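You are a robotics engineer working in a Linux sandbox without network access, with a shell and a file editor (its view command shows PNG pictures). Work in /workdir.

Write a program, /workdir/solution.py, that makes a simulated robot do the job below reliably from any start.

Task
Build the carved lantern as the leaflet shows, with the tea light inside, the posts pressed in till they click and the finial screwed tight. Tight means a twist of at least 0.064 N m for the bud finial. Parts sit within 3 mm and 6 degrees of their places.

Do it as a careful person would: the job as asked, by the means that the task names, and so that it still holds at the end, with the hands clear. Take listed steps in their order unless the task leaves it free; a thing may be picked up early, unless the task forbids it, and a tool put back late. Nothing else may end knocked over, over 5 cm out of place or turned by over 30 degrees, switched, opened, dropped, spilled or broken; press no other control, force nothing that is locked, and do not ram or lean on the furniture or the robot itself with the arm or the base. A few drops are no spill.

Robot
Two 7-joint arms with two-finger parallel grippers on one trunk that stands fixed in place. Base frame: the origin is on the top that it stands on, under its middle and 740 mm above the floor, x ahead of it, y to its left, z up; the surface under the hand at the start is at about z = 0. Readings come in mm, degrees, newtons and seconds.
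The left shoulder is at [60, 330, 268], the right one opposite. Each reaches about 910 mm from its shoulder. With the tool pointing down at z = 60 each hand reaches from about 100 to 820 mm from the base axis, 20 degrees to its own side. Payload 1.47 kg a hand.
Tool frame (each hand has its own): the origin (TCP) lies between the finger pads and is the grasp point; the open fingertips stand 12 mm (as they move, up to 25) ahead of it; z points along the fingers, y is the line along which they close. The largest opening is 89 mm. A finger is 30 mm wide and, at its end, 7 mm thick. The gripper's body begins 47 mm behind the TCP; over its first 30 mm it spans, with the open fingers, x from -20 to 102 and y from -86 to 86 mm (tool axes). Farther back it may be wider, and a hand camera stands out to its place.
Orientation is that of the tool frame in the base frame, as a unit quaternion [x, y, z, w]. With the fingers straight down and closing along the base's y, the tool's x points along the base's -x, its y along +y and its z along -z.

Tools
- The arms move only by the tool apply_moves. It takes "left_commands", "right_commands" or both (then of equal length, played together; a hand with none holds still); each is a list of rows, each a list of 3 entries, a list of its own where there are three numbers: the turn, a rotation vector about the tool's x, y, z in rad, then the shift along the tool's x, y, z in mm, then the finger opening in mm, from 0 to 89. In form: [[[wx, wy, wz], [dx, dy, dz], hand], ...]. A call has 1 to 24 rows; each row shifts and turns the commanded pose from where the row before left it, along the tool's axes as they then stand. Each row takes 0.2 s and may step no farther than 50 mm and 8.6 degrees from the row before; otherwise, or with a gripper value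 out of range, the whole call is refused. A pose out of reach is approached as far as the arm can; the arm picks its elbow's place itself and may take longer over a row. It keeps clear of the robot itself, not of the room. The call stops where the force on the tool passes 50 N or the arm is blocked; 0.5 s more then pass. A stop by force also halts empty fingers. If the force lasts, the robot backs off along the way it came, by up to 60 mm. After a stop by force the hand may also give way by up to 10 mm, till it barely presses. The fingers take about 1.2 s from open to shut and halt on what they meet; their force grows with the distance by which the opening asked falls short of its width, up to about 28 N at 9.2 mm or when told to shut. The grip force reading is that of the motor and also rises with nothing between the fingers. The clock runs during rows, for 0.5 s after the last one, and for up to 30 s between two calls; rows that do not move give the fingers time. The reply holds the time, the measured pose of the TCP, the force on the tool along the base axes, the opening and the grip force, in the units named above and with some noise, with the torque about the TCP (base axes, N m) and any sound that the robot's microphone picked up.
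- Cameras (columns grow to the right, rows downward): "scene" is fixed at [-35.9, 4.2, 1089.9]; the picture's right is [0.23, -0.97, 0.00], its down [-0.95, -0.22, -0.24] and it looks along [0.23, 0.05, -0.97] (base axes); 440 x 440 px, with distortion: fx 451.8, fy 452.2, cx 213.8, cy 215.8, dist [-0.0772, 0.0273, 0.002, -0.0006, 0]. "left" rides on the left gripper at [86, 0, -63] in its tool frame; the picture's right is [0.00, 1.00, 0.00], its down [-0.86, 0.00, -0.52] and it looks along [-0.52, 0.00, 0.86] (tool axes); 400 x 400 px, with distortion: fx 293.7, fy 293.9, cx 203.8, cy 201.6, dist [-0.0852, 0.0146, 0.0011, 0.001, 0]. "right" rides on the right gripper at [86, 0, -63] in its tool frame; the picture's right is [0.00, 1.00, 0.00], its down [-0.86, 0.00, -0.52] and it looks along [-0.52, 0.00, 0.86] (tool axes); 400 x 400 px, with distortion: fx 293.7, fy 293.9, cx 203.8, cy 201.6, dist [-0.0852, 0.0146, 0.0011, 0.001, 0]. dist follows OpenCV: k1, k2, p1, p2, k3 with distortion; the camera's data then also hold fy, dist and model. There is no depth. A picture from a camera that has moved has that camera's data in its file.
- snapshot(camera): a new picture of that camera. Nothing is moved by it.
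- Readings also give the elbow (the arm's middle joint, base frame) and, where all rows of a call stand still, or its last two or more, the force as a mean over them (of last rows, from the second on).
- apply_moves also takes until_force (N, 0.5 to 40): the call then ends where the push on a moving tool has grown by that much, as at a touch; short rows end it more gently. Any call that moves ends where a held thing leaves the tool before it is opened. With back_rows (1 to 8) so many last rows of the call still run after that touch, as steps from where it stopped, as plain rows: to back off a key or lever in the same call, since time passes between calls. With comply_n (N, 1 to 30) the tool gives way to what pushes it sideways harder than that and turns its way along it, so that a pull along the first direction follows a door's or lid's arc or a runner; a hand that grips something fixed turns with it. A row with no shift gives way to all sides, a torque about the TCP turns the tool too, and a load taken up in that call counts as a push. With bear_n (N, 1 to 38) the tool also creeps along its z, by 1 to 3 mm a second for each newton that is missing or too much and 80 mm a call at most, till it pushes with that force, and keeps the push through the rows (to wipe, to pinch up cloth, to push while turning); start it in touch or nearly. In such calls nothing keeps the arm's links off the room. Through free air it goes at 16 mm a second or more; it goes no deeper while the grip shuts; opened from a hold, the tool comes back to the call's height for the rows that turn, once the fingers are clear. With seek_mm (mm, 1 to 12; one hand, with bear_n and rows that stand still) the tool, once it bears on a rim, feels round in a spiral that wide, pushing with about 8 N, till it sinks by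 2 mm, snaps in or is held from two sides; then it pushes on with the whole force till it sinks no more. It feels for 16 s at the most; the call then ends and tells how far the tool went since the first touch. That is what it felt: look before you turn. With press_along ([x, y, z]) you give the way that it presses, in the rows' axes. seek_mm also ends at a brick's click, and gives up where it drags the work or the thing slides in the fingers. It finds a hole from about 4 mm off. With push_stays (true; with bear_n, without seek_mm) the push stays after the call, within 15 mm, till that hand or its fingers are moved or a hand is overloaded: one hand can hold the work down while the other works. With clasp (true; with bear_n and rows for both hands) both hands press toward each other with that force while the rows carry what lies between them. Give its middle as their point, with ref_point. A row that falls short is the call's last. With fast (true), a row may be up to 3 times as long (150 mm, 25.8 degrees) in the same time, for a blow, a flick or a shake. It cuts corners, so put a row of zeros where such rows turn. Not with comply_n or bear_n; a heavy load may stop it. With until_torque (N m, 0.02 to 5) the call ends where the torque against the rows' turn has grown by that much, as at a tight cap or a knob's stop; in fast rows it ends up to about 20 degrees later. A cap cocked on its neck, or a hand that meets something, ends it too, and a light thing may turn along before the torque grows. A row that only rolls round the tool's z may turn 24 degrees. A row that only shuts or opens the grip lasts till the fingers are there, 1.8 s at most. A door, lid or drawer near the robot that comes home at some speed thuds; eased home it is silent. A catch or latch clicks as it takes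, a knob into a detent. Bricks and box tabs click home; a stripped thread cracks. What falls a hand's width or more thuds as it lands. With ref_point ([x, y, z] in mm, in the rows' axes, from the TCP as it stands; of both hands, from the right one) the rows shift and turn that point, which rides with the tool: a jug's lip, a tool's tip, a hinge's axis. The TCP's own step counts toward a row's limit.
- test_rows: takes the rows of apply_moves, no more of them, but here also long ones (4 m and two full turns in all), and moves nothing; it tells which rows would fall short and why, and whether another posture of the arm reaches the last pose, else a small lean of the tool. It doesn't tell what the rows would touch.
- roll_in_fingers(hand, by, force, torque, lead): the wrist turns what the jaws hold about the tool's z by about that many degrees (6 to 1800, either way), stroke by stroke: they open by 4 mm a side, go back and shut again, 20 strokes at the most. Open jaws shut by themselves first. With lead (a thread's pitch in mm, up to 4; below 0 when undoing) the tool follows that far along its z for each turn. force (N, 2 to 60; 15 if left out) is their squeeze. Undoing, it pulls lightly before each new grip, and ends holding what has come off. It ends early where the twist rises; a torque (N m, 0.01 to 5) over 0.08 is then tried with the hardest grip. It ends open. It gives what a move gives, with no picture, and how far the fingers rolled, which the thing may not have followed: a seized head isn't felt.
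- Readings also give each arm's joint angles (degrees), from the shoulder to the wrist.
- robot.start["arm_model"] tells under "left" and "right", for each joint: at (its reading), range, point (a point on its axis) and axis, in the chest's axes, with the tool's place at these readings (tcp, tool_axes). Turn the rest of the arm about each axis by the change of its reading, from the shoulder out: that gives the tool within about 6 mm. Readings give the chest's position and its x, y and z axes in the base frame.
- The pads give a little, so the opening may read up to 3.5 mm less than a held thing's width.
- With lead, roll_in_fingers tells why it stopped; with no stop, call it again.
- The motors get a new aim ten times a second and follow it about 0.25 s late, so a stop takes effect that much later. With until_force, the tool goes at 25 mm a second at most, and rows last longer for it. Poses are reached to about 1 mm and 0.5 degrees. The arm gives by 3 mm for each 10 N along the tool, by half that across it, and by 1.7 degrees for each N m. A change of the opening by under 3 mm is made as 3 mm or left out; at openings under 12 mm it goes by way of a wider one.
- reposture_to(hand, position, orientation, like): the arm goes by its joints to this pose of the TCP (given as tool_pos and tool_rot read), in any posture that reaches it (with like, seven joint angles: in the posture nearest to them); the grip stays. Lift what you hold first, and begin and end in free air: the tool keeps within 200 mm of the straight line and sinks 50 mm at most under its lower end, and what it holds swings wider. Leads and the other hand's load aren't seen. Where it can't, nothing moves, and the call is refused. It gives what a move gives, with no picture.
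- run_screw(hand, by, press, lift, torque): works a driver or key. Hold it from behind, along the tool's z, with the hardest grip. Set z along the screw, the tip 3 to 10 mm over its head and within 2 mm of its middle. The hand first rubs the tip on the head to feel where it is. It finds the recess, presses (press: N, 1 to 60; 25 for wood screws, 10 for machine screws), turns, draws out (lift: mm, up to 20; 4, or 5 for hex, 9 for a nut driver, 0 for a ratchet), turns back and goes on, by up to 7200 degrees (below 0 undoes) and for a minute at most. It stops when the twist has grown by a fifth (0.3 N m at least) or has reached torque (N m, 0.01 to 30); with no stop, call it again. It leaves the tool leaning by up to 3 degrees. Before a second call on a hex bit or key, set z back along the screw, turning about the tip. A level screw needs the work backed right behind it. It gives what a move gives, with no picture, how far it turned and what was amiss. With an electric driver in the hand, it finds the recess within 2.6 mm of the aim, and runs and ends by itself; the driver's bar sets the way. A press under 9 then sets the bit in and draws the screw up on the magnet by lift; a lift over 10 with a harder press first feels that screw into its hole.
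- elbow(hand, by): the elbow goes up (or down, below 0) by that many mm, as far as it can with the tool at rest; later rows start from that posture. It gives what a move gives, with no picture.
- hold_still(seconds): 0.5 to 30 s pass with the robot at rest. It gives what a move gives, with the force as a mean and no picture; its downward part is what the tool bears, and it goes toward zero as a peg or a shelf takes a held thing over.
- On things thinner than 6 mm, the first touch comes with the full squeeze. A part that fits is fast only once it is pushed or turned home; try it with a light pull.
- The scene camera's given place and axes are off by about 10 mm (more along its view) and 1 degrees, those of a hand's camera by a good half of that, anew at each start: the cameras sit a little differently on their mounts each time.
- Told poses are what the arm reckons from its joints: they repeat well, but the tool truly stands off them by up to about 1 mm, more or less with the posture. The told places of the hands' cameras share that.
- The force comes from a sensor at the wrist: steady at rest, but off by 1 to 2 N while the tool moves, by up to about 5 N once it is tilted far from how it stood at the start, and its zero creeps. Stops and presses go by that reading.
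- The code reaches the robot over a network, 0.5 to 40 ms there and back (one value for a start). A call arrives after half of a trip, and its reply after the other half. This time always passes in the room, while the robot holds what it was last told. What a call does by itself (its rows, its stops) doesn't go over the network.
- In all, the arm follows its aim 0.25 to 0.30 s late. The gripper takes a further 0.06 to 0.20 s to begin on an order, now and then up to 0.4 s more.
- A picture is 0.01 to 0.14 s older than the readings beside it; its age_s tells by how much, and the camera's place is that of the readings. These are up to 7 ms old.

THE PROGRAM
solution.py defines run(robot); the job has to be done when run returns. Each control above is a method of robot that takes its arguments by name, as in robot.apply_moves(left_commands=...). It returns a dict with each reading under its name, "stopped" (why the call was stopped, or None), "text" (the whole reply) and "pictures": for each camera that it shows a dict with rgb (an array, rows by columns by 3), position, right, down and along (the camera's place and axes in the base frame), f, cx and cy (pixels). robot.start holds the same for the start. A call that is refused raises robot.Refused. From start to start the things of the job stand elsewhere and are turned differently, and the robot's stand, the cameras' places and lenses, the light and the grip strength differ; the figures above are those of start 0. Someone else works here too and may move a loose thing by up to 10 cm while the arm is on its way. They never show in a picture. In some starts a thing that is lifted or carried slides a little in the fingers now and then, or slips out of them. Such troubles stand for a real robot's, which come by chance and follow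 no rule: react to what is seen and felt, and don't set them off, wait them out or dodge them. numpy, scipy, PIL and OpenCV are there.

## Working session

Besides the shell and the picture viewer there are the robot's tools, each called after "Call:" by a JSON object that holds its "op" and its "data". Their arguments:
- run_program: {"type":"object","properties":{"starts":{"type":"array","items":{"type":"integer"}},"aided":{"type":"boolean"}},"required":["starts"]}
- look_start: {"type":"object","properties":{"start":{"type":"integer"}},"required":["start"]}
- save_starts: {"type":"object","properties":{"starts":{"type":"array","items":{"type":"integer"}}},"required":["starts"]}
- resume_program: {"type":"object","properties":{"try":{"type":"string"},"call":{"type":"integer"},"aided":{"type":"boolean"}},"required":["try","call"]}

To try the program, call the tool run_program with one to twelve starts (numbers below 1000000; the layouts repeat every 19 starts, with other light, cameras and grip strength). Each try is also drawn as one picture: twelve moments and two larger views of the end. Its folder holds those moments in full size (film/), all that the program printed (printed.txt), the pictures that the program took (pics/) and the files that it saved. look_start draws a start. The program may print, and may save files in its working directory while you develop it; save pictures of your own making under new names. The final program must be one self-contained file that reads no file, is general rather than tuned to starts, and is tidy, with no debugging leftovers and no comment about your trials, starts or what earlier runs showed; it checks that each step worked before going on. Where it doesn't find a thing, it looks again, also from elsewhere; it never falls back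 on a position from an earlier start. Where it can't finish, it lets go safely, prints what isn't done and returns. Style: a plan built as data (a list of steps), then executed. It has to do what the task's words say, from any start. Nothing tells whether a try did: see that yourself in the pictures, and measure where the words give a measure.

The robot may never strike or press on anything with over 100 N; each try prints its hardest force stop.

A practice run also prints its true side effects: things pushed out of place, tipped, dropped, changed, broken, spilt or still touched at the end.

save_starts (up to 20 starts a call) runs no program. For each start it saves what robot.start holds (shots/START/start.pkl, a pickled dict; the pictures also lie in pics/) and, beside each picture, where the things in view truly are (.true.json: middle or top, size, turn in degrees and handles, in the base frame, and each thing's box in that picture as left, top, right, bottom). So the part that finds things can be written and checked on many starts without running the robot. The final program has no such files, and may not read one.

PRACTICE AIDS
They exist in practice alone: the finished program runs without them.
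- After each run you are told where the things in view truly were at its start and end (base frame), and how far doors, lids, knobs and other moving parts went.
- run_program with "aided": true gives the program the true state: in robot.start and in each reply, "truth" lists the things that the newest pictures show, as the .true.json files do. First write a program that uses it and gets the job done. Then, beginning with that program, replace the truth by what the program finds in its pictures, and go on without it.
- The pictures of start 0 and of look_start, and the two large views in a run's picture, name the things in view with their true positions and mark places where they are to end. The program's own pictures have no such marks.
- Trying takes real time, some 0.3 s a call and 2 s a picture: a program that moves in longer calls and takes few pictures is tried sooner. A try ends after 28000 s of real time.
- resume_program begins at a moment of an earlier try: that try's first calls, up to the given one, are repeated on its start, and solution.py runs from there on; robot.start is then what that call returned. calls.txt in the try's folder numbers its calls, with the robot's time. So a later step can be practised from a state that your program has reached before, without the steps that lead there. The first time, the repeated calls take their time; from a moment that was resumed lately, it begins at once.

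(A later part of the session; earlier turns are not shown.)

```bash
cd /workdir; ls; ls src dev bak; wc -l src/*; cat src/a_head* src/b_shapes*
```

```text
bak
dev
out
pics
runs
shots
solution.py
src
start0
bak:
src_1618
src_1700
src_1830
src_1850
src_2020
src_2130

dev:
ba0.py
build.py
c1.py
chk.py
corr0.npy
dv.py
e1.py
e2.py
ed.py
f1.py
f2.py
full.py
ik.py
j1.py
k1.py
k10.py
k2.py
k3.py
k4.py
k5.py
k6.py
k7.py
k8.py
k9.py
lay.py
lg.sh
lib0.py
lib1.py
ls.py
m1.py
m2.py
m3.py
mont.py
overview.py
rec.py
shapefit.py
sim.py
st.py
t1.py
t2.py
t3.py
t4.py
t5.py
t6.py
t7.py
v0.py
x1.py
x10.py
x11.py
x2.py
x3.py
x4.py
x5.py
x6.py
x7.py
x8.py
x9.py

src:
a_head.py
b_shapes.py
c_view.py
d_hand.py
e_find.py
f_calib.py
g_bench.py
h_job.py
i_job.py
  113 src/a_head.py
  186 src/b_shapes.py
  196 src/c_view.py
  326 src/d_hand.py
  143 src/e_find.py
   64 src/f_calib.py
  145 src/g_bench.py
  354 src/h_job.py
  266 src/i_job.py
 1793 total
"""Build the carved lantern: cup, tea light, posts, panels, top frame, roof and finial.

Lengths are in mm, angles in degrees, forces in N. A pose is a 4 x 4 matrix.
"""
import contextlib
import functools
import itertools
import math
from collections import defaultdict, namedtuple

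import cv2
import numpy as np
from scipy.optimize import least_squares
from scipy.spatial import ConvexHull
from scipy.spatial.transform import Rotation


class Failed(Exception):
    """A step did not work."""


class NoWay(Failed):
    """Neither hand has the room or the reach for something."""


class Short(Failed):
    """An arm fell short of where it was sent."""


class Blocked(Failed):
    """An arm has met something on its way."""


class Moved(Failed):
    """A thing is not where it was last seen."""

    def __init__(self, thing):
        super().__init__(f"the {thing.name} is not where it was")
        self.thing = thing


class Slipped(Failed):
    """A thing has left the fingers."""

    def __init__(self, thing):
        super().__init__(f"the {thing.name} slipped out of the fingers")


# ---------------------------------------------------------------- poses

def pose(position=(0, 0, 0), turn=(0, 0, 0)):
    """The pose with that position and rotation vector."""
    out = np.eye(4)
    out[:3, :3] = Rotation.from_rotvec(np.array(turn, float), degrees=True).as_matrix()
    out[:3, 3] = position
    return out


def at(x=0.0, y=0.0, z=0.0, yaw=0.0):
    return pose((x, y, z), (0, 0, yaw))


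def pitched(angle):
    return pose(turn=(0, angle, 0))


def placed(frame, position):
    """The same orientation at another position."""
    out = frame.copy()
    out[:3, 3] = position
    return out


def along(position, y, z):
    """The pose with that position and those axes."""
    return np.vstack([np.c_[np.cross(y, z), y, z, position], (0, 0, 0, 1)])


def carry(frame, points):
    return np.asarray(points, float) @ frame[:3, :3].T + frame[:3, 3]


def coords(frame):
    """Position and rotation vector of a pose, as six numbers."""
    return np.r_[frame[:3, 3], Rotation.from_matrix(frame[:3, :3]).as_rotvec(degrees=True)]


def yaw_of(frame):
    return math.degrees(math.atan2(frame[1, 0], frame[0, 0]))


def lean_of(frame):
    return math.degrees(math.acos(np.clip(frame[2, 2], -1, 1)))


def wrap(angle, period=360.0):
    return (angle + period / 2) % period - period / 2


def unit(vectors):
    return vectors / np.maximum(np.linalg.norm(vectors, axis=-1, keepdims=True), 1e-9)


def steps(limit, step):
    """Evenly spaced values from -limit to limit."""
    count = int(round(limit / step))
    return np.arange(-count, count + 1) * step


inv = np.linalg.inv
norm = np.linalg.norm
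DOWN = pitched(180)


# ---------------------------------------------------------------- shapes of the parts

# edges: rows of point, tangent, the two faces' normals and a flag for a sharp crease.
# solids: convex bodies, each as rows of plane equations.
Shape = namedtuple("Shape", "edges solids")


def joined(*shapes):
    return Shape(np.vstack([s.edges for s in shapes]), [b for s in shapes for b in s.solids])


def moved(shape, frame):
    turn = frame[:3, :3].T
    e = shape.edges
    edges = np.c_[carry(frame, e[:, :3]), e[:, 3:6] @ turn, e[:, 6:9] @ turn, e[:, 9:12] @ turn, e[:, 12]]
    back = inv(frame)
    return Shape(edges, [planes @ back for planes in shape.solids])


def fourfold(shape):
    return joined(*[moved(shape, at(yaw=90 * k)) for k in range(4)])


def solid(points):
    """A convex body that hides what is behind it and has no edges of its own."""
    planes = ConvexHull(np.reshape(points, (-1, 3))).equations
    return Shape(np.zeros((0, 13)), [np.unique(planes.round(5), axis=0)])


def block(xs, ys, zs):
    return solid(list(itertools.product(xs, ys, zs)))


def clearance(points, solids, limit=25.0):
    """The least distance, up to the limit, from the points to the solids; below 0 inside one of them."""
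    least, low, high = limit, points.min(axis=0), points.max(axis=0)
    for planes in solids:
        gaps = np.minimum(planes[:, :3] * low, planes[:, :3] * high).sum(axis=1) + planes[:, 3]
        if gaps.max() < least:
            side = planes[gaps.argmax()]
            near = points[points @ side[:3] + side[3] < least]
            least = (planes[:, :3] @ near.T + planes[:, 3:]).max(axis=0).min(initial=least)
    return least


def edge_samples(start, end, first, second, spacing):
    count = max(1, int(round(norm(end - start) / spacing)))
    shares = (np.arange(count)[:, None] + 0.5) / count
    tail = np.r_[unit(end - start), first, second, first @ second < 0.6]
    return np.c_[start + shares * (end - start), np.tile(tail, (count, 1))]


def loft(rings, spacing=4.0, convex=True):
    """The body through anticlockwise rings of corners, listed from the bottom up."""
    rings = np.array(rings, float)
    ahead = np.roll(rings, -1, axis=1)
    faces = unit(np.cross(ahead[1:] - rings[:-1], rings[1:] - ahead[:-1]))
    cap = np.tile([0.0, 0.0, 1.0], (1, rings.shape[1], 1))
    layers = np.concatenate([-cap, faces, cap])
    edges = []
    for k, i in np.ndindex(rings.shape[:2]):
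        edges.append(edge_samples(rings[k, i], ahead[k, i], layers[k, i], layers[k + 1, i], spacing))
        if k + 1 < len(rings):
            edges.append(edge_samples(rings[k, i], rings[k + 1, i], faces[k, i - 1], faces[k, i], spacing))
    return Shape(np.vstack(edges), solid(rings).solids if convex else [])


def oblong(half_x, half_y, z):
    return [(half_x, half_y, z), (-half_x, half_y, z), (-half_x, -half_y, z), (half_x, -half_y, z)]


def circle(radius, z, count=24):
    turns = np.arange(count) * 2 * np.pi / count
    return np.c_[radius * np.cos(turns), radius * np.sin(turns), np.full(count, z)]


def squared(*profile, spacing=4.0):
    return loft([oblong(half, half, z) for half, z in profile], spacing)


def turned(*profile, count=24):
    return loft([circle(radius, z, count) for radius, z in profile], 2.5)


def opening(ring, spacing=2.5):
    """The rim of a hole in a level face."""
    ring = np.array(ring, float)
    up = np.array([0.0, 0.0, 1.0])
    edges = [edge_samples(a, b, up, unit(np.cross(up, b - a)), spacing)
             for a, b in zip(ring, np.roll(ring, -1, axis=0))]
    return Shape(np.vstack(edges), [])


PITCH = 46.0            # from the lantern's middle to a post's axis, along either side
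BASE_TOP = 26.0
TENON = 16.0
SHOULDER = 124.0        # above a post's foot
POST_LENGTH = 135.0
PANEL_HEIGHT = 106.0
FRAME_TOP = 14.0
FINIAL_LENGTH = 45.0
SPIGOT = 7.5
NECK_FOOT, NECK_TOP, STUD_TOP = 45.0, 65.5, 77.0
RACK_TOP = 22.0
POST_FOOT, PANEL_FOOT = 6.0, 4.0        # in their racks
RACK_SLOTS = (-78.0, -26.0, 26.0, 78.0)


def post_shape():
    corner = [(11, 3.5), (11, 11), (3.5, 11), (3.5, 6), (-3.5, 6)]
    outline = np.vstack([carry(at(yaw=90 * k), [(x, y, 0) for x, y in corner]) for k in range(4)])
    body = loft([outline + (0, 0, TENON), outline + (0, 0, SHOULDER)], convex=False)
    level = np.abs(body.edges[:, 5]) < 0.5
    outer = np.abs(body.edges[:, :2]).max(axis=1) > 10
    ends = loft([outline + (0, 0, TENON), outline + (0, 0, SHOULDER)], 1.8, convex=False).edges
    edges = np.vstack([body.edges[outer & ~level], ends[np.abs(ends[:, 5]) < 0.5]])
    return joined(Shape(edges, []), fourfold(block((3.5, 11), (3.5, 11), (TENON, SHOULDER))),
                  block((-6, 6), (-6, 6), (0, SHOULDER)),
                  turned((5, SHOULDER), (5, POST_LENGTH - 4), (3.3, POST_LENGTH), count=16))


def panel_shape():
    """Its faces look along x."""
    top = PANEL_HEIGHT
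    rings = [oblong(3, half, z) for half, z in ((36, 0), (39, 3), (39, top - 3), (36, top))]
    coarse, fine = loft(rings, 3.5), loft(rings, 0.8).edges
    return joined(coarse, Shape(fine[np.abs(fine[:, 3]) > 0.9], []))


MORTISES = fourfold(moved(opening(oblong(6.15, 6.15, BASE_TOP), 1.8), at(PITCH, PITCH)))
BASE = joined(squared((65, 0), (65, 23), (62, BASE_TOP), spacing=7), MORTISES)
FRAME = joined(loft([oblong(61, 61, 0), oblong(61, 61, FRAME_TOP)], convex=False),
               opening(oblong(31.5, 31.5, FRAME_TOP)), fourfold(block((31.5, 61), (-61, 61), (0, FRAME_TOP))),
               fourfold(moved(opening(circle(5.3, FRAME_TOP, 16)), at(PITCH, PITCH))))
STUD = turned((3, NECK_TOP), (3, STUD_TOP - 1.5), (2, STUD_TOP), count=16)
ROOF = joined(squared((71.3, SPIGOT), (71.3, 13)), solid([oblong(62, 62, 13), oblong(12, 12, NECK_FOOT - 2)]),
              turned((11.8, NECK_FOOT), (11.8, NECK_TOP)), STUD)
CUP = joined(turned((24, 0), (24, 18), count=36), opening(circle(19.7, 18, 36)))
LIGHT = joined(turned((19, 0), (19, 20), count=36), turned((2, 20), (3.5, 26), (0.5, 37), count=12))
FINIAL = joined(turned((12, 0), (12, 14)),
                turned((12.8, 14), (14.5, 19), (14.5, 25), (12, 32), (7.9, 38), (0.5, FINIAL_LENGTH)))
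POST = post_shape()
PANEL = panel_shape()
POST_RACK = loft([oblong(104, 18, 0), oblong(104, 18, RACK_TOP)])
PANEL_RACK = loft([oblong(104, 47, 0), oblong(104, 47, RACK_TOP)])


def fingertip(width):
    """How far the fingertips stand ahead of the tool's origin at that opening."""
    return float(np.interp(width, (0, 22, 38, 50, 70, 89), (24.7, 25.3, 24.4, 22.8, 18.4, 12.3)))


def finger_shape(width):
    tip, half = fingertip(width), width / 2
    finger = joined(block((-16, 16), (half - 0.3, half + 10), (tip - 62, tip + 1)),
                    block((-19, 19), (half + 5, half + 34), (-60, tip - 30)))
    return joined(finger, moved(finger, at(yaw=180)))


def cloud(xs, ys, zs, spacing=9.0):
    """Points on the surface of a box."""
    axes = [np.linspace(low, high, 1 + math.ceil(abs(high - low) / spacing)) for low, high in (xs, ys, zs)]
    points = np.array(list(itertools.product(*axes)))
    return points[((points == points.min(axis=0)) | (points == points.max(axis=0))).any(axis=1)]


# The wrist's centre lies this far behind the tool's origin and this far off its axis.
WRIST_BACK, WRIST_ASIDE = 247.0, 76.0
WRIST = np.vstack([circle(50, y, 16)[:, (0, 2, 1)] for y in steps(80, 16)] + [cloud((-116, -40), (-44, 44), (-45, 50), 18)])
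SLEEVE = np.vstack([circle(50, -z, 12) for z in range(60, 350, 30)])
PALM = np.vstack([circle(39, -z, 20) for z in range(77, 200, 15)]
                 + [cloud((66, 102), (-16, 16), (-82, -47)), cloud((-20, 20), (-38, 38), (-77, -47)),
                    cloud((-56, -38), (-16, 16), (-140, -80))])


@functools.cache
def hand_points(width):
    """Points on the outside of the hand, in the tool frame."""
    tip, half = fingertip(width), width / 2
    finger = np.vstack([cloud((-15, 15), (half, half + 8), (tip - 40, tip)),
                        cloud((-8, 8), (half + 8, half + 13), (tip - 40, tip - 14)),
                        cloud((-19, 19), (half + 4, half + 18), (-77, tip - 38)),
                        cloud((-11, 11), (half + 18, half + 28), (tip - 52, tip - 44)),
                        cloud((-13, 13), (half + 18, 58.5 + 0.6 * half), (-77, tip - 52))])
    return np.vstack([finger, finger * (1, -1, 1), PALM])
```

```bash
cd /workdir; cat src/c_view* src/d_hand*
```

```text
# ---------------------------------------------------------------- pictures and model fitting

# The hand camera's nominal pose in the tool frame.
MOUNT = placed(pitched(-31.06) @ at(yaw=90), (86, 0, -63))


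class View:
    """A picture of a hand camera, with the pose of the tool that it rode on."""

    def __init__(self, picture, hand):
        self.rgb = np.asarray(picture["rgb"], np.float32)
        self.focal = np.array([picture["f"], picture["fy"]])
        self.middle = np.array([picture["cx"], picture["cy"]])
        self.dist = np.asarray(picture["dist"], float)
        told = np.eye(4)
        told[:3, :3] = Rotation.from_matrix(
            np.column_stack([picture["right"], picture["down"], picture["along"]])).as_matrix()
        self.hand = hand
        self.tool = placed(told @ inv(MOUNT), hand.tool[:3, 3])
        self.fingers = moved(finger_shape(hand.width), self.tool).solids
        smooth = cv2.GaussianBlur(self.rgb, (0, 0), 1.0)
        scale = 8 * (cv2.GaussianBlur(self.rgb.mean(axis=2), (0, 0), 2.5) + 25)[..., None]
        gx, gy = cv2.Sobel(smooth, -1, 1, 0) / scale, cv2.Sobel(smooth, -1, 0, 1) / scale
        self.tensor = np.stack([(gx * gx).sum(2), 2 * (gx * gy).sum(2), (gy * gy).sum(2)], axis=-1)

    @property
    def camera(self):
        return self.tool @ self.hand.mount

    @property
    def eye(self):
        return self.camera[:3, 3]

    def project(self, points):
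        local = (points - self.eye) @ self.camera[:3, :3]
        depth = np.maximum(local[..., 2], 1e-3)
        x, y = np.clip(local[..., 0] / depth, -1.5, 1.5), np.clip(local[..., 1] / depth, -1.5, 1.5)
        k1, k2, p1, p2, k3 = self.dist
        r2 = x * x + y * y
        radial = 1 + r2 * (k1 + r2 * (k2 + r2 * k3))
        bent = [x * radial + 2 * p1 * x * y + p2 * (r2 + 2 * x * x),
                y * radial + 2 * p2 * x * y + p1 * (r2 + 2 * y * y)]
        return np.stack(bent, axis=-1) * self.focal + self.middle

    def on_level(self, pixels, z):
        """Where the rays through these pixels meet the level z."""
        matrix = np.array([[self.focal[0], 0, self.middle[0]], [0, self.focal[1], self.middle[1]], [0, 0, 1]])
        flat = cv2.undistortPoints(np.reshape(pixels, (-1, 1, 2)).astype(float), matrix, self.dist)[:, 0]
        rays = np.c_[flat, np.ones(len(flat))] @ self.camera[:3, :3].T
        return self.eye + rays * ((z - self.eye[2]) / rays[:, 2:])

    def inside(self, pixels, margin=4):
        size = np.array(self.rgb.shape[1::-1])
        return ((pixels > margin) & (pixels < size - 1 - margin)).all(axis=-1)

    def hidden(self, points, solids, grow=0.0):
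        """Which of the points lie behind one of the solids, grown by that much."""
        rays = self.eye - points
        out = np.zeros(len(points), bool)
        for planes in solids:
            gap = points @ planes[:, :3].T + planes[:, 3] - grow
            rate = rays @ planes[:, :3].T
            cross = -gap / np.where(np.abs(rate) < 1e-9, 1e-9, rate)
            enter = np.where(rate < 0, cross, 0).max(axis=1).clip(min=0)
            out |= enter < np.where(rate >= 0, cross, 1).min(axis=1).clip(max=1)
        return out

    def visible(self, shape, frame, others):
        """The edge samples of the shape that show at that pose."""
        world = moved(shape, frame)
        e = world.edges
        rays = unit(self.eye - e[:, :3])
        first, second = (e[:, 6:9] * rays).sum(1), (e[:, 9:12] * rays).sum(1)
        keep = (first * second < 0) | ((e[:, 12] > 0) & (np.minimum(first, second) > 0.12))
        keep &= self.inside(self.project(e[:, :3])) & (np.abs((e[:, 3:6] * rays).sum(1)) < 0.985)
        index = np.flatnonzero(keep)
        points = e[index, :3]
        lost = self.hidden(points, world.solids, -0.2) | self.hidden(points, self.fingers)
        lost |= self.hidden(points + 2 * rays[index], others, 0.6)
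        return shape.edges[index[~lost]]

    def traces(self, edges, frames):
        """Pixels and picture normals of edge samples, for one pose or a stack of them."""
        turn = np.swapaxes(frames[..., :3, :3], -1, -2)
        points = edges[:, :3] @ turn + frames[..., None, :3, 3]
        pixels = self.project(points)
        tangents = unit(self.project(points + edges[:, 3:6] @ turn) - pixels)
        return pixels, tangents[..., ::-1] * (-1, 1)

    def support(self, edges, frames):
        """How well the picture's edges agree with the samples, summed for each pose."""
        pixels, normals = self.traces(edges, frames)
        cells = np.clip(np.rint(pixels).astype(int), 0, np.array(self.rgb.shape[1::-1]) - 1)
        xx, xy, yy = np.moveaxis(self.tensor[cells[..., 1], cells[..., 0]], -1, 0)
        nx, ny = normals[..., 0], normals[..., 1]
        across = np.maximum(xx * nx * nx + xy * nx * ny + yy * ny * ny, 0)
        strength = np.sqrt(across) - np.sqrt(np.maximum(xx + yy - across, 0))
        return (np.tanh(strength.clip(min=0) / 0.1) * self.inside(pixels)).sum(axis=-1)

    def nearest_edges(self, pixels, normals, span):
        """Offset along each normal to the picture's edge, and that edge's contrast."""
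        offsets = steps(span + 1.5, 0.5)
        tangents = normals[:, ::-1] * (1, -1)
        profile = 0
        for side in (-0.8, 0.0, 0.8):
            spots = (pixels + side * tangents)[:, None] + offsets[:, None] * normals[:, None]
            profile += cv2.remap(self.rgb, spots.astype(np.float32), None, cv2.INTER_CUBIC,
                                 borderMode=cv2.BORDER_REPLICATE) / 3
        slope = norm(profile[:, 3:] - profile[:, :-3], axis=2)
        places = (offsets[3:] + offsets[:-3])[1:-1] / 2
        before, here, after = slope[:, :-2], slope[:, 1:-1], slope[:, 2:]
        peaks = here * (here >= before) * (here > after)
        best = (peaks * np.exp(-0.5 * (places / (0.7 * span)) ** 2)).argmax(axis=1)
        pick = np.arange(len(best)), best
        bend = np.minimum(before[pick] - 2 * here[pick] + after[pick], -1e-6)
        shift = places[best] + 0.5 * np.clip(0.5 * (before[pick] - after[pick]) / bend, -0.5, 0.5)
        return shift, peaks[pick] / (profile.mean(axis=(1, 2)) + 25)


# score: the share of the visible edge samples that the pictures confirm; count: how many those are.
Fit = namedtuple("Fit", "pose score count information")
INDEPENDENT_SAMPLES = 25        # neighbouring samples err alike, so more than these add nothing


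def nudges(grid, pivot):
    """A stack of small motions about the pivot: all combinations of the six coordinates' values."""
    values = np.array(list(itertools.product(*[np.atleast_1d(v) for v in grid])), float)
    out = np.tile(np.eye(4), (len(values), 1, 1))
    out[:, :3, :3] = Rotation.from_rotvec(values[:, 3:], degrees=True).as_matrix()
    out[:, :3, 3] = values[:, :3] + pivot - out[:, :3, :3] @ np.asarray(pivot, float)
    return out


def search(views, shape, frame, grid, others=(), pivot=(0, 0, 0)):
    """The pose on a grid round this one at which the shape's edges show best."""
    frames = frame @ nudges(grid, pivot)
    total = np.zeros(len(frames))
    for view in views:
        edges = view.visible(shape, frame, others)
        edges = edges[::1 + len(edges) // 220]
        for start in range(0, len(frames), 1000):
            total[start:start + 1000] += view.support(edges, frames[start:start + 1000])
    return frames[total.argmax()] if total.any() else frame


def refine(views, shape, frame, slack, others=(), pivot=(0, 0, 0), prior=None):
    """Fit the shape's edges to the pictures. slack: how far each coordinate may be off the prior."""
    slack = np.array(slack, float)
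    free = np.flatnonzero(slack)
    centre = pose(pivot)
    start = (frame if prior is None else prior) @ centre
    state = coords(inv(start) @ frame @ centre)
    state[slack == 0] = 0

    def current(values):
        return start @ pose(values[:3], values[3:]) @ inv(centre)

    good, information = np.zeros(0, bool), np.zeros((len(free), len(free)))
    for span in (4.0, 3.0, 2.0, 1.5):
        gaps, slopes, contrasts = [], [], []
        now = current(state)
        probes = [current(state + 0.01 * np.eye(6)[k]) for k in free]
        for view in views:
            edges = view.visible(shape, now, others)
            if len(edges):
                pixels, normals = view.traces(edges, now)
                gap, contrast = view.nearest_edges(pixels, normals, span)
                shifts = [view.project(carry(probe, edges[:, :3])) - pixels for probe in probes]
                slopes.append(np.column_stack([(shift * normals).sum(1) / 0.01 for shift in shifts]))
                gaps.append(gap)
                contrasts.append(contrast)
        if not gaps:
            break
        gap, slope, contrast = np.concatenate(gaps), np.vstack(slopes), np.concatenate(contrasts)
        trust = np.clip((contrast - 0.04) / 0.16, 0, 1)
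        trust *= 2 * min(1.0, INDEPENDENT_SAMPLES / max(trust.sum(), 1.0))
        change = np.zeros(len(free))
        for width in span * np.array([0.8, 0.5, 0.35, 0.25, 0.25]):
            weight = trust / (1 + ((gap - slope @ change) / width) ** 2) ** 2
            information = slope.T @ (slope * weight[:, None])
            change = np.linalg.solve(information + np.diag(slack[free] ** -2.0),
                                     slope.T @ (weight * gap) - state[free] / slack[free] ** 2)
        state[free] += change
        good = (np.abs(gap - slope @ change) < 0.8) & (contrast > 0.08)
    return Fit(current(state), good.mean() if len(good) else 0.0, int(good.sum()), information)


def follow(views, shape, frame, slack, grid, others=()):
    """Fit a shape that has most likely stayed where it was, but may have moved as far as the grid reaches."""
    stayed = refine(views, shape, frame, slack, others)
    loose = [limit if np.ndim(values) == 0 else 3.0 for limit, values in zip(slack, grid)]
    shifted = refine(views, shape, search(views, shape, frame, grid, others), loose, others)
    margin = min(0.15, 0.03 + 0.03 * norm(coords(inv(stayed.pose) @ shifted.pose)))
    print("   follow", coords(inv(frame) @ stayed.pose), round(stayed.score, 2), stayed.count, "|", coords(inv(frame) @ shifted.pose), round(shifted.score, 2), shifted.count, "SHIFT" * bool(shifted.score > stayed.score + margin))  # dev
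    return shifted if shifted.score > stayed.score + margin else stayed

# ---------------------------------------------------------------- the hands

def twist_and_swing(tool):
    """A tool's orientation as its yaw and the rotation vector by which it then leans."""
    upright = tool @ DOWN
    _, _, z, w = Rotation.from_matrix(upright[:3, :3]).as_quat()
    yaw = wrap(math.degrees(2 * math.atan2(z, w)))
    return yaw, coords(at(yaw=-yaw) @ upright)[3:]


def tool_at(position, yaw, pitch=0.0, roll=0.0):
    """A tool pointing down; at yaw 0 its camera is on the -x side, and a pitch above 0 lifts the camera."""
    return placed(at(yaw=yaw) @ pose(turn=(roll, pitch, 0)) @ DOWN, position)


SHOULDER_HEIGHT = 268.0
UPPER_ARM, FOREARM = 293 + 52.5j, 342.5 - 77.5j     # length along the link's axis, and offset across it
FOLDED, STRETCH = 148.0, 635.0      # how near to the shoulder and how far from it the wrist's centre may be
HIGH = 330.0                        # a tool at this height passes over everything
PARKED = 130.0                      # the bearing at which an idle arm is out of the other's way
FRONT = 590.0                       # on its way, the arm stays behind this x unless its goal lies beyond

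COLUMN = 100.0                      # a load keeps this far from the axis of either arm's column
SHOULDERS = {"left": np.array([60.0, 330.0]), "right": np.array([60.0, -330.0])}

# span: from the shoulder to the wrist's centre; elbow: its height; wrist, forearm: the poses of those links.
Posture = namedtuple("Posture", "joints span elbow wrist forearm")


def easy(posture):
    """Whether the posture keeps well within the joints' ranges."""
    roll, bend, turn = posture.joints[4:]
    return FOLDED < posture.span < STRETCH and abs(roll) < min(100, 45 + 2 * bend) and bend < 160 and abs(turn) < 152


def off_columns(shape, frame):
    """The shift that takes a thing at this pose clear of the arms' columns."""
    points = carry(frame, shape.edges[:, :3])[:, :2]
    return np.r_[sum(max(COLUMN - norm(points - axis, axis=1).min(), 0) * unit(points.mean(axis=0) - axis)
                     for axis in SHOULDERS.values()), 0]


class Hand:
    """One arm with its gripper and camera."""

    def __init__(self, robot, readings, side):
        self.robot, self.readings, self.side = robot, readings, side
        self.sign = 1 if side == "left" else -1
        self.shoulder = SHOULDERS[side]
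        self.home = at(*self.shoulder, 0, PARKED * self.sign) @ tool_at((540, 0, HIGH), 180)
        self.mount = MOUNT
        self.opening = 89.0
        self.aim = self.tool
        self.heard = ""
        self.load = None                # the thing that it holds
        self.hold = None                # the grip by which it took that thing
        self.held = None                # that thing's pose in the tool frame

    def read(self, name):
        return np.array(self.readings[f"{self.side}_{name}"], float)

    @property
    def tool(self):
        return pose(self.read("tool_pos"), Rotation.from_quat(self.read("tool_rot")).as_rotvec(degrees=True))

    @property
    def width(self):
        return float(self.read("gripper_width"))

    @property
    def empty(self):
        return self.width < 2.5

    @property
    def hang(self):
        """About how far the load hangs below the tool."""
        return 0.0 if self.load is None else norm(self.held[:3, 3])

    def call(self, control, **arguments):
        reply = getattr(self.robot, control)(**arguments)
        self.readings.update(reply)
        self.heard += " ".join(line for line in reply["text"].splitlines() if line.startswith("heard"))
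        return reply

    def look(self):
        return View(self.robot.snapshot(camera=self.side)["pictures"][self.side], self)

    def posture(self, tool):
        """The plain posture that gives the tool this pose: elbow up, and the wrist bent forward.

        The wrist's centre lies on a circle round the tool's axis, where the wrist's hinge is square to the forearm.
        Points of the arm's upright plane are complex numbers: height, and distance outward.
        """
        axis, up = tool[:3, 2], np.array([0.0, 0.0, 1.0])
        aside = circle(1, 0, 120) @ tool[:3, :3].T
        centre = tool[:3, 3] - WRIST_BACK * axis + WRIST_ASIDE * aside
        offset = centre - (*self.shoulder, SHOULDER_HEIGHT)
        outward, line = unit(offset * (1, 1, 0)), offset[:, 2] + 1j * norm(offset[:, :2], axis=1)
        upper, lower, span = abs(UPPER_ARM), abs(FOREARM), abs(line)
        cosine = np.clip((upper ** 2 + span ** 2 - lower ** 2) / (2 * upper * span), -1, 1)
        elbow = upper * line / span * np.exp(-1j * np.arccos(cosine))
        lean, slope = np.angle(elbow / UPPER_ARM), np.angle((line - elbow) / FOREARM)
        forearm = outward * np.sin(slope)[:, None] + up * np.cos(slope)[:, None]
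        level, hinge = np.cross(up, outward), np.cross(axis, aside)
        roll = np.arctan2((np.cross(level, hinge) * forearm).sum(1), (level * hinge).sum(1))
        skew = (forearm * hinge).sum(1)
        bend = np.arctan2((np.cross(forearm, axis) * hinge).sum(1), forearm @ axis)
        joints = np.degrees([np.arctan2(outward[:, 1], outward[:, 0]), lean, 0 * lean, (slope - lean) % math.tau,
                             roll, bend, np.linspace(math.pi, -math.pi, len(aside), endpoint=False)]).T
        joints[:, ::2] *= -self.sign
        k = np.argmin(np.abs(roll) + 10 * (bend < -0.4) + 100 * (skew * np.roll(skew, 1) > 0))
        return Posture(joints[k], span[k], SHOULDER_HEIGHT + elbow[k].real,
                       along(centre[k], hinge[k], axis), along(centre[k], level[k], forearm[k]))

    def can_hold(self, goal):
        """Whether the arm comes down easily to this pose of the tool."""
        return self.elbow_room(goal) > 0 and easy(self.posture(goal)) and all(
            easy(self.posture(self.raised(goal, height))) for height in (goal[2, 3] + 70, HIGH))

    def elbow_room(self, tool):
        """How far the hand and the wrist stay from the other arm's shoulder while that arm is parked."""
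        other = at(*self.shoulder * (1, -1), 0, -PARKED * self.sign)
        points = carry(inv(other), np.vstack([carry(tool, hand_points(50)), self.arm(tool)]))[:, :2]
        return norm((np.abs(points) - (60, 122)).clip(min=0), axis=1).min()

    def poised(self, exactly=False):
        """Whether the arm stands in about its plain posture."""
        plain = self.posture(self.aim)
        off = np.abs(self.read("joint angles") - plain.joints)
        limits = (12, 25, 45, 45) if exactly else (180, 75, 45, 45)
        return (off[::2] < limits).all() and self.read("elbow")[2] > plain.elbow - 60

    def feasible(self, tool):
        """The pose, shifted as far as is needed to reach it and to keep the load off the columns."""
        if self.load:
            tool = pose(off_columns(self.load.shape, tool @ self.held)) @ tool
        for _ in range(20):
            excess = self.posture(tool).span - STRETCH
            if excess < 0:
                break
            tool = pose((*((excess + 1) * unit(self.shoulder - tool[:2, 3])), 0)) @ tool
        return tool

    def raised(self, tool, height):
        return self.feasible(placed(tool, (*tool[:2, 3], max(height, tool[2, 3]))))

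    def arm(self, tool):
        """Points on the wrist and the forearm."""
        posture = self.posture(tool)
        return np.vstack([carry(posture.wrist, WRIST), carry(posture.forearm, SLEEVE)])

    def outline(self, tool):
        """Points on the hand and its load."""
        if self.load is None:
            return carry(tool, hand_points(round(self.opening)))
        return carry(tool, np.vstack([hand_points(round(self.width)), carry(self.held, self.load.shape.edges[::3, :3])]))

    def front(self, tool):
        """How far ahead of the robot the hand and the wrist reach."""
        return max(self.outline(tool)[:, 0].max(), self.arm(tool)[:, 0].max())

    def polar(self, tool):
        """Distance and bearing from the shoulder, and the wrist's turn from 'camera outward'."""
        offset = tool[:2, 3] - self.shoulder
        bearing = math.degrees(math.atan2(offset[1], offset[0]))
        return norm(offset), bearing, wrap(twist_and_swing(tool)[0] - bearing + 180)

    def rows(self, poses):
        moves = [coords(inv(a) @ b) for a, b in zip([self.aim] + poses, poses)]
        return [[np.radians(m[3:]).tolist(), m[:3].tolist(), float(self.opening)] for m in moves]

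    def play(self, poses, **options):
        """Run through the poses. Returns why the arm stopped, or None."""
        for first in range(0, len(poses), 24):
            part, start = poses[first:first + 24], self.aim
            stopped = self.call("apply_moves", **{self.side + "_commands": self.rows(part)}, **options)["stopped"]
            self.aim = part[-1]
            if stopped:
                way = unit(self.aim[:3, 3] - start[:3, 3])
                halt = placed(self.aim, start[:3, 3] + way * (way @ (self.tool[:3, 3] - start[:3, 3])))
                off = coords(inv(halt) @ self.tool)
                self.aim = halt if norm(off[:3]) < 3 and norm(off[3:]) < 2 else self.tool
            if self.load and (self.empty or "left the tool" in (stopped or "")):
                raise Slipped(self.load)
            if stopped:
                return stopped
        return None

    def arrive(self, stopped):
        """Check that the tool got to where it was sent, giving it a moment more if it lags."""
        for last in (False, True):
            off = coords(inv(self.aim) @ self.tool)
            if not stopped and norm(off[:3]) < 4 and norm(off[3:]) < 3:
                self.aim = self.aim @ pose(0.35 * off[:3], 0.35 * off[3:])
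                return
            if not (stopped or last):
                self.call("hold_still", seconds=0.5)
        self.aim = self.tool
        if stopped:
            raise Blocked(f"the {self.side} arm has met something")
        raise Short(f"the {self.side} hand does not get to where it is needed")

    def move(self, poses):
        """Run through the poses in free air. Where that fails, back off along them."""
        way = [self.aim] + poses
        try:
            self.arrive(self.play(poses))
        except (Short, Blocked):
            nearest = np.argmin([norm(coords(inv(tool) @ self.aim) * (1, 1, 1, 5, 5, 5)) for tool in way])
            self.play(self.straight(way[max(nearest - 2, 0)]))
            raise

    def straight(self, goal, step=40.0, start=None):
        start = self.aim if start is None else start
        turn = coords(inv(start) @ goal)[3:]
        shift = goal[:3, 3] - start[:3, 3]
        count = max(1, math.ceil(norm(shift) / step), math.ceil(norm(turn) / 8))
        return [placed(start @ pose(turn=turn * k / count), start[:3, 3] + shift * k / count)
                for k in range(1, count + 1)]

    def arc(self, goal, start=None):
        """Poses on a way round the shoulder that keeps the wrist off the ends of its range."""
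        start = self.aim if start is None else start
        ends = np.array([np.r_[self.polar(t), t[2, 3], twist_and_swing(t)[1]] for t in (start, goal)])
        wrist = self.sign * self.read("joint angles")[6]
        limit = max(FRONT, self.front(start), self.front(goal))
        if abs(ends[0, 2]) > 140 and abs(wrist) > 100:
            ends[0, 2] = wrist + wrap(ends[0, 2] - wrist)
        for count in itertools.count(1):
            poses = []
            for radius, bearing, twist, z, *swing in np.linspace(*ends, count + 1):
                spot = at(*self.shoulder, z, bearing) @ at(radius)
                tool = self.feasible(spot @ at(yaw=twist - 180) @ pose(turn=swing) @ DOWN)
                poses.append(at(min(limit - self.front(tool), 0)) @ tool)
            moves = np.array([coords(inv(a) @ b) for a, b in zip(poses, poses[1:])])
            if norm(moves[:, :3], axis=1).max() < 42 and norm(moves[:, 3:], axis=1).max() < 8.3:
                return poses[1:]

    def across(self, goal, height):
        """Poses that go up to the height, and across to the place over the goal."""
        up = self.raised(self.aim, height)
        return self.straight(up) + self.arc(self.raised(goal, height), up)

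    def sweep(self, goal, height):
        """Go up to the height and across to the place over the goal, keeping the elbow up. Returns whether it got there."""
        poses = self.across(goal, height)
        with contextlib.suppress(Short):
            for first in range(0, len(poses), 8):
                self.move(poses[first:first + 8])
                for _ in range(3):
                    if self.read("elbow")[2] < self.posture(self.aim).elbow - 25:
                        self.call("elbow", hand=self.side, by=300)
            return True
        return False

    def unwind(self, goal):
        """Go by the joints, high above the table, to the plain posture over the goal. Returns whether it got there."""
        height = HIGH + self.hang
        over = self.raised(goal, height)
        with contextlib.suppress(Short, self.robot.Refused):
            self.line(self.raised(self.aim, height))
            reply = self.call("reposture_to", hand=self.side, position=over[:3, 3].tolist(),
                              orientation=Rotation.from_matrix(over[:3, :3]).as_quat().tolist(),
                              like=self.posture(over).joints.tolist())
            self.aim = over
            self.arrive(reply["stopped"])
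            return True
        print("unwind refused")  # dev
        return False

    def go(self, goal, height, exactly=False):
        """Go up to the height, across and down to the goal, unwinding the arm on the way if it needs that."""
        if not (self.sweep(goal, height) and self.poised(exactly) or self.unwind(goal)):
            aside = at(*self.shoulder, 0, 60 * self.sign) @ tool_at((450, 0, HIGH), 180)
            self.sweep(aside, max(height, HIGH + self.hang))
            self.unwind(aside)
            self.sweep(goal, max(height, HIGH + self.hang))
        over = self.raised(goal, height)
        self.move(self.straight(over) + self.straight(goal, start=over))

    def visit(self, goal, height):
        """Go to the goal if the arm can. Returns whether it is there."""
        with contextlib.suppress(Short):
            if self.can_hold(goal):
                far = norm(goal[:3, 3] - self.aim[:3, 3]) > 280
                self.go(goal, max(height, HIGH * far) + self.hang)
                return True
        return False

    def line(self, goal, step=40.0):
        self.move(self.straight(goal, step))

    def lifted(self, by):
        return at(z=by) @ self.aim

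    def grip(self, width):
        self.opening = width
        self.play([self.aim])

    def ease(self, goal, force, step=5.0):
        """Go slowly to the goal, or until the push has grown by the force. Returns whether it touched."""
        return self.play(self.straight(goal, step), until_force=force) is not None

    def lower(self, by, force, step=2.0):
        return self.ease(self.lifted(-by), force, step)

    def bear(self, force, **options):
        """Creep downward until the tool pushes with that force."""
        self.play([self.aim] * 4, bear_n=force, press_along=(-self.aim[2, :3]).tolist(), **options)
        self.aim = self.tool if options else self.lifted(self.tool[2, 3] - self.aim[2, 3])

    def twist(self):
        """The torque on the resting tool about the vertical."""
        self.call("hold_still", seconds=1.0)
        return self.read("ft_torque")[2]

    def facing(self, target, yaw, pitch, distance, aside=(0.0, 0.0)):
        """The tool's pose from which the camera sees the target at that distance."""
        tool = tool_at((0, 0, 0), yaw, pitch)
        return placed(tool, np.asarray(target, float) - carry(tool @ self.mount, (*aside, distance)))

    def outward(self, position):
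        """The yaw at which the camera is on the side away from the shoulder."""
        return self.polar(pose(position))[1] + 180
```

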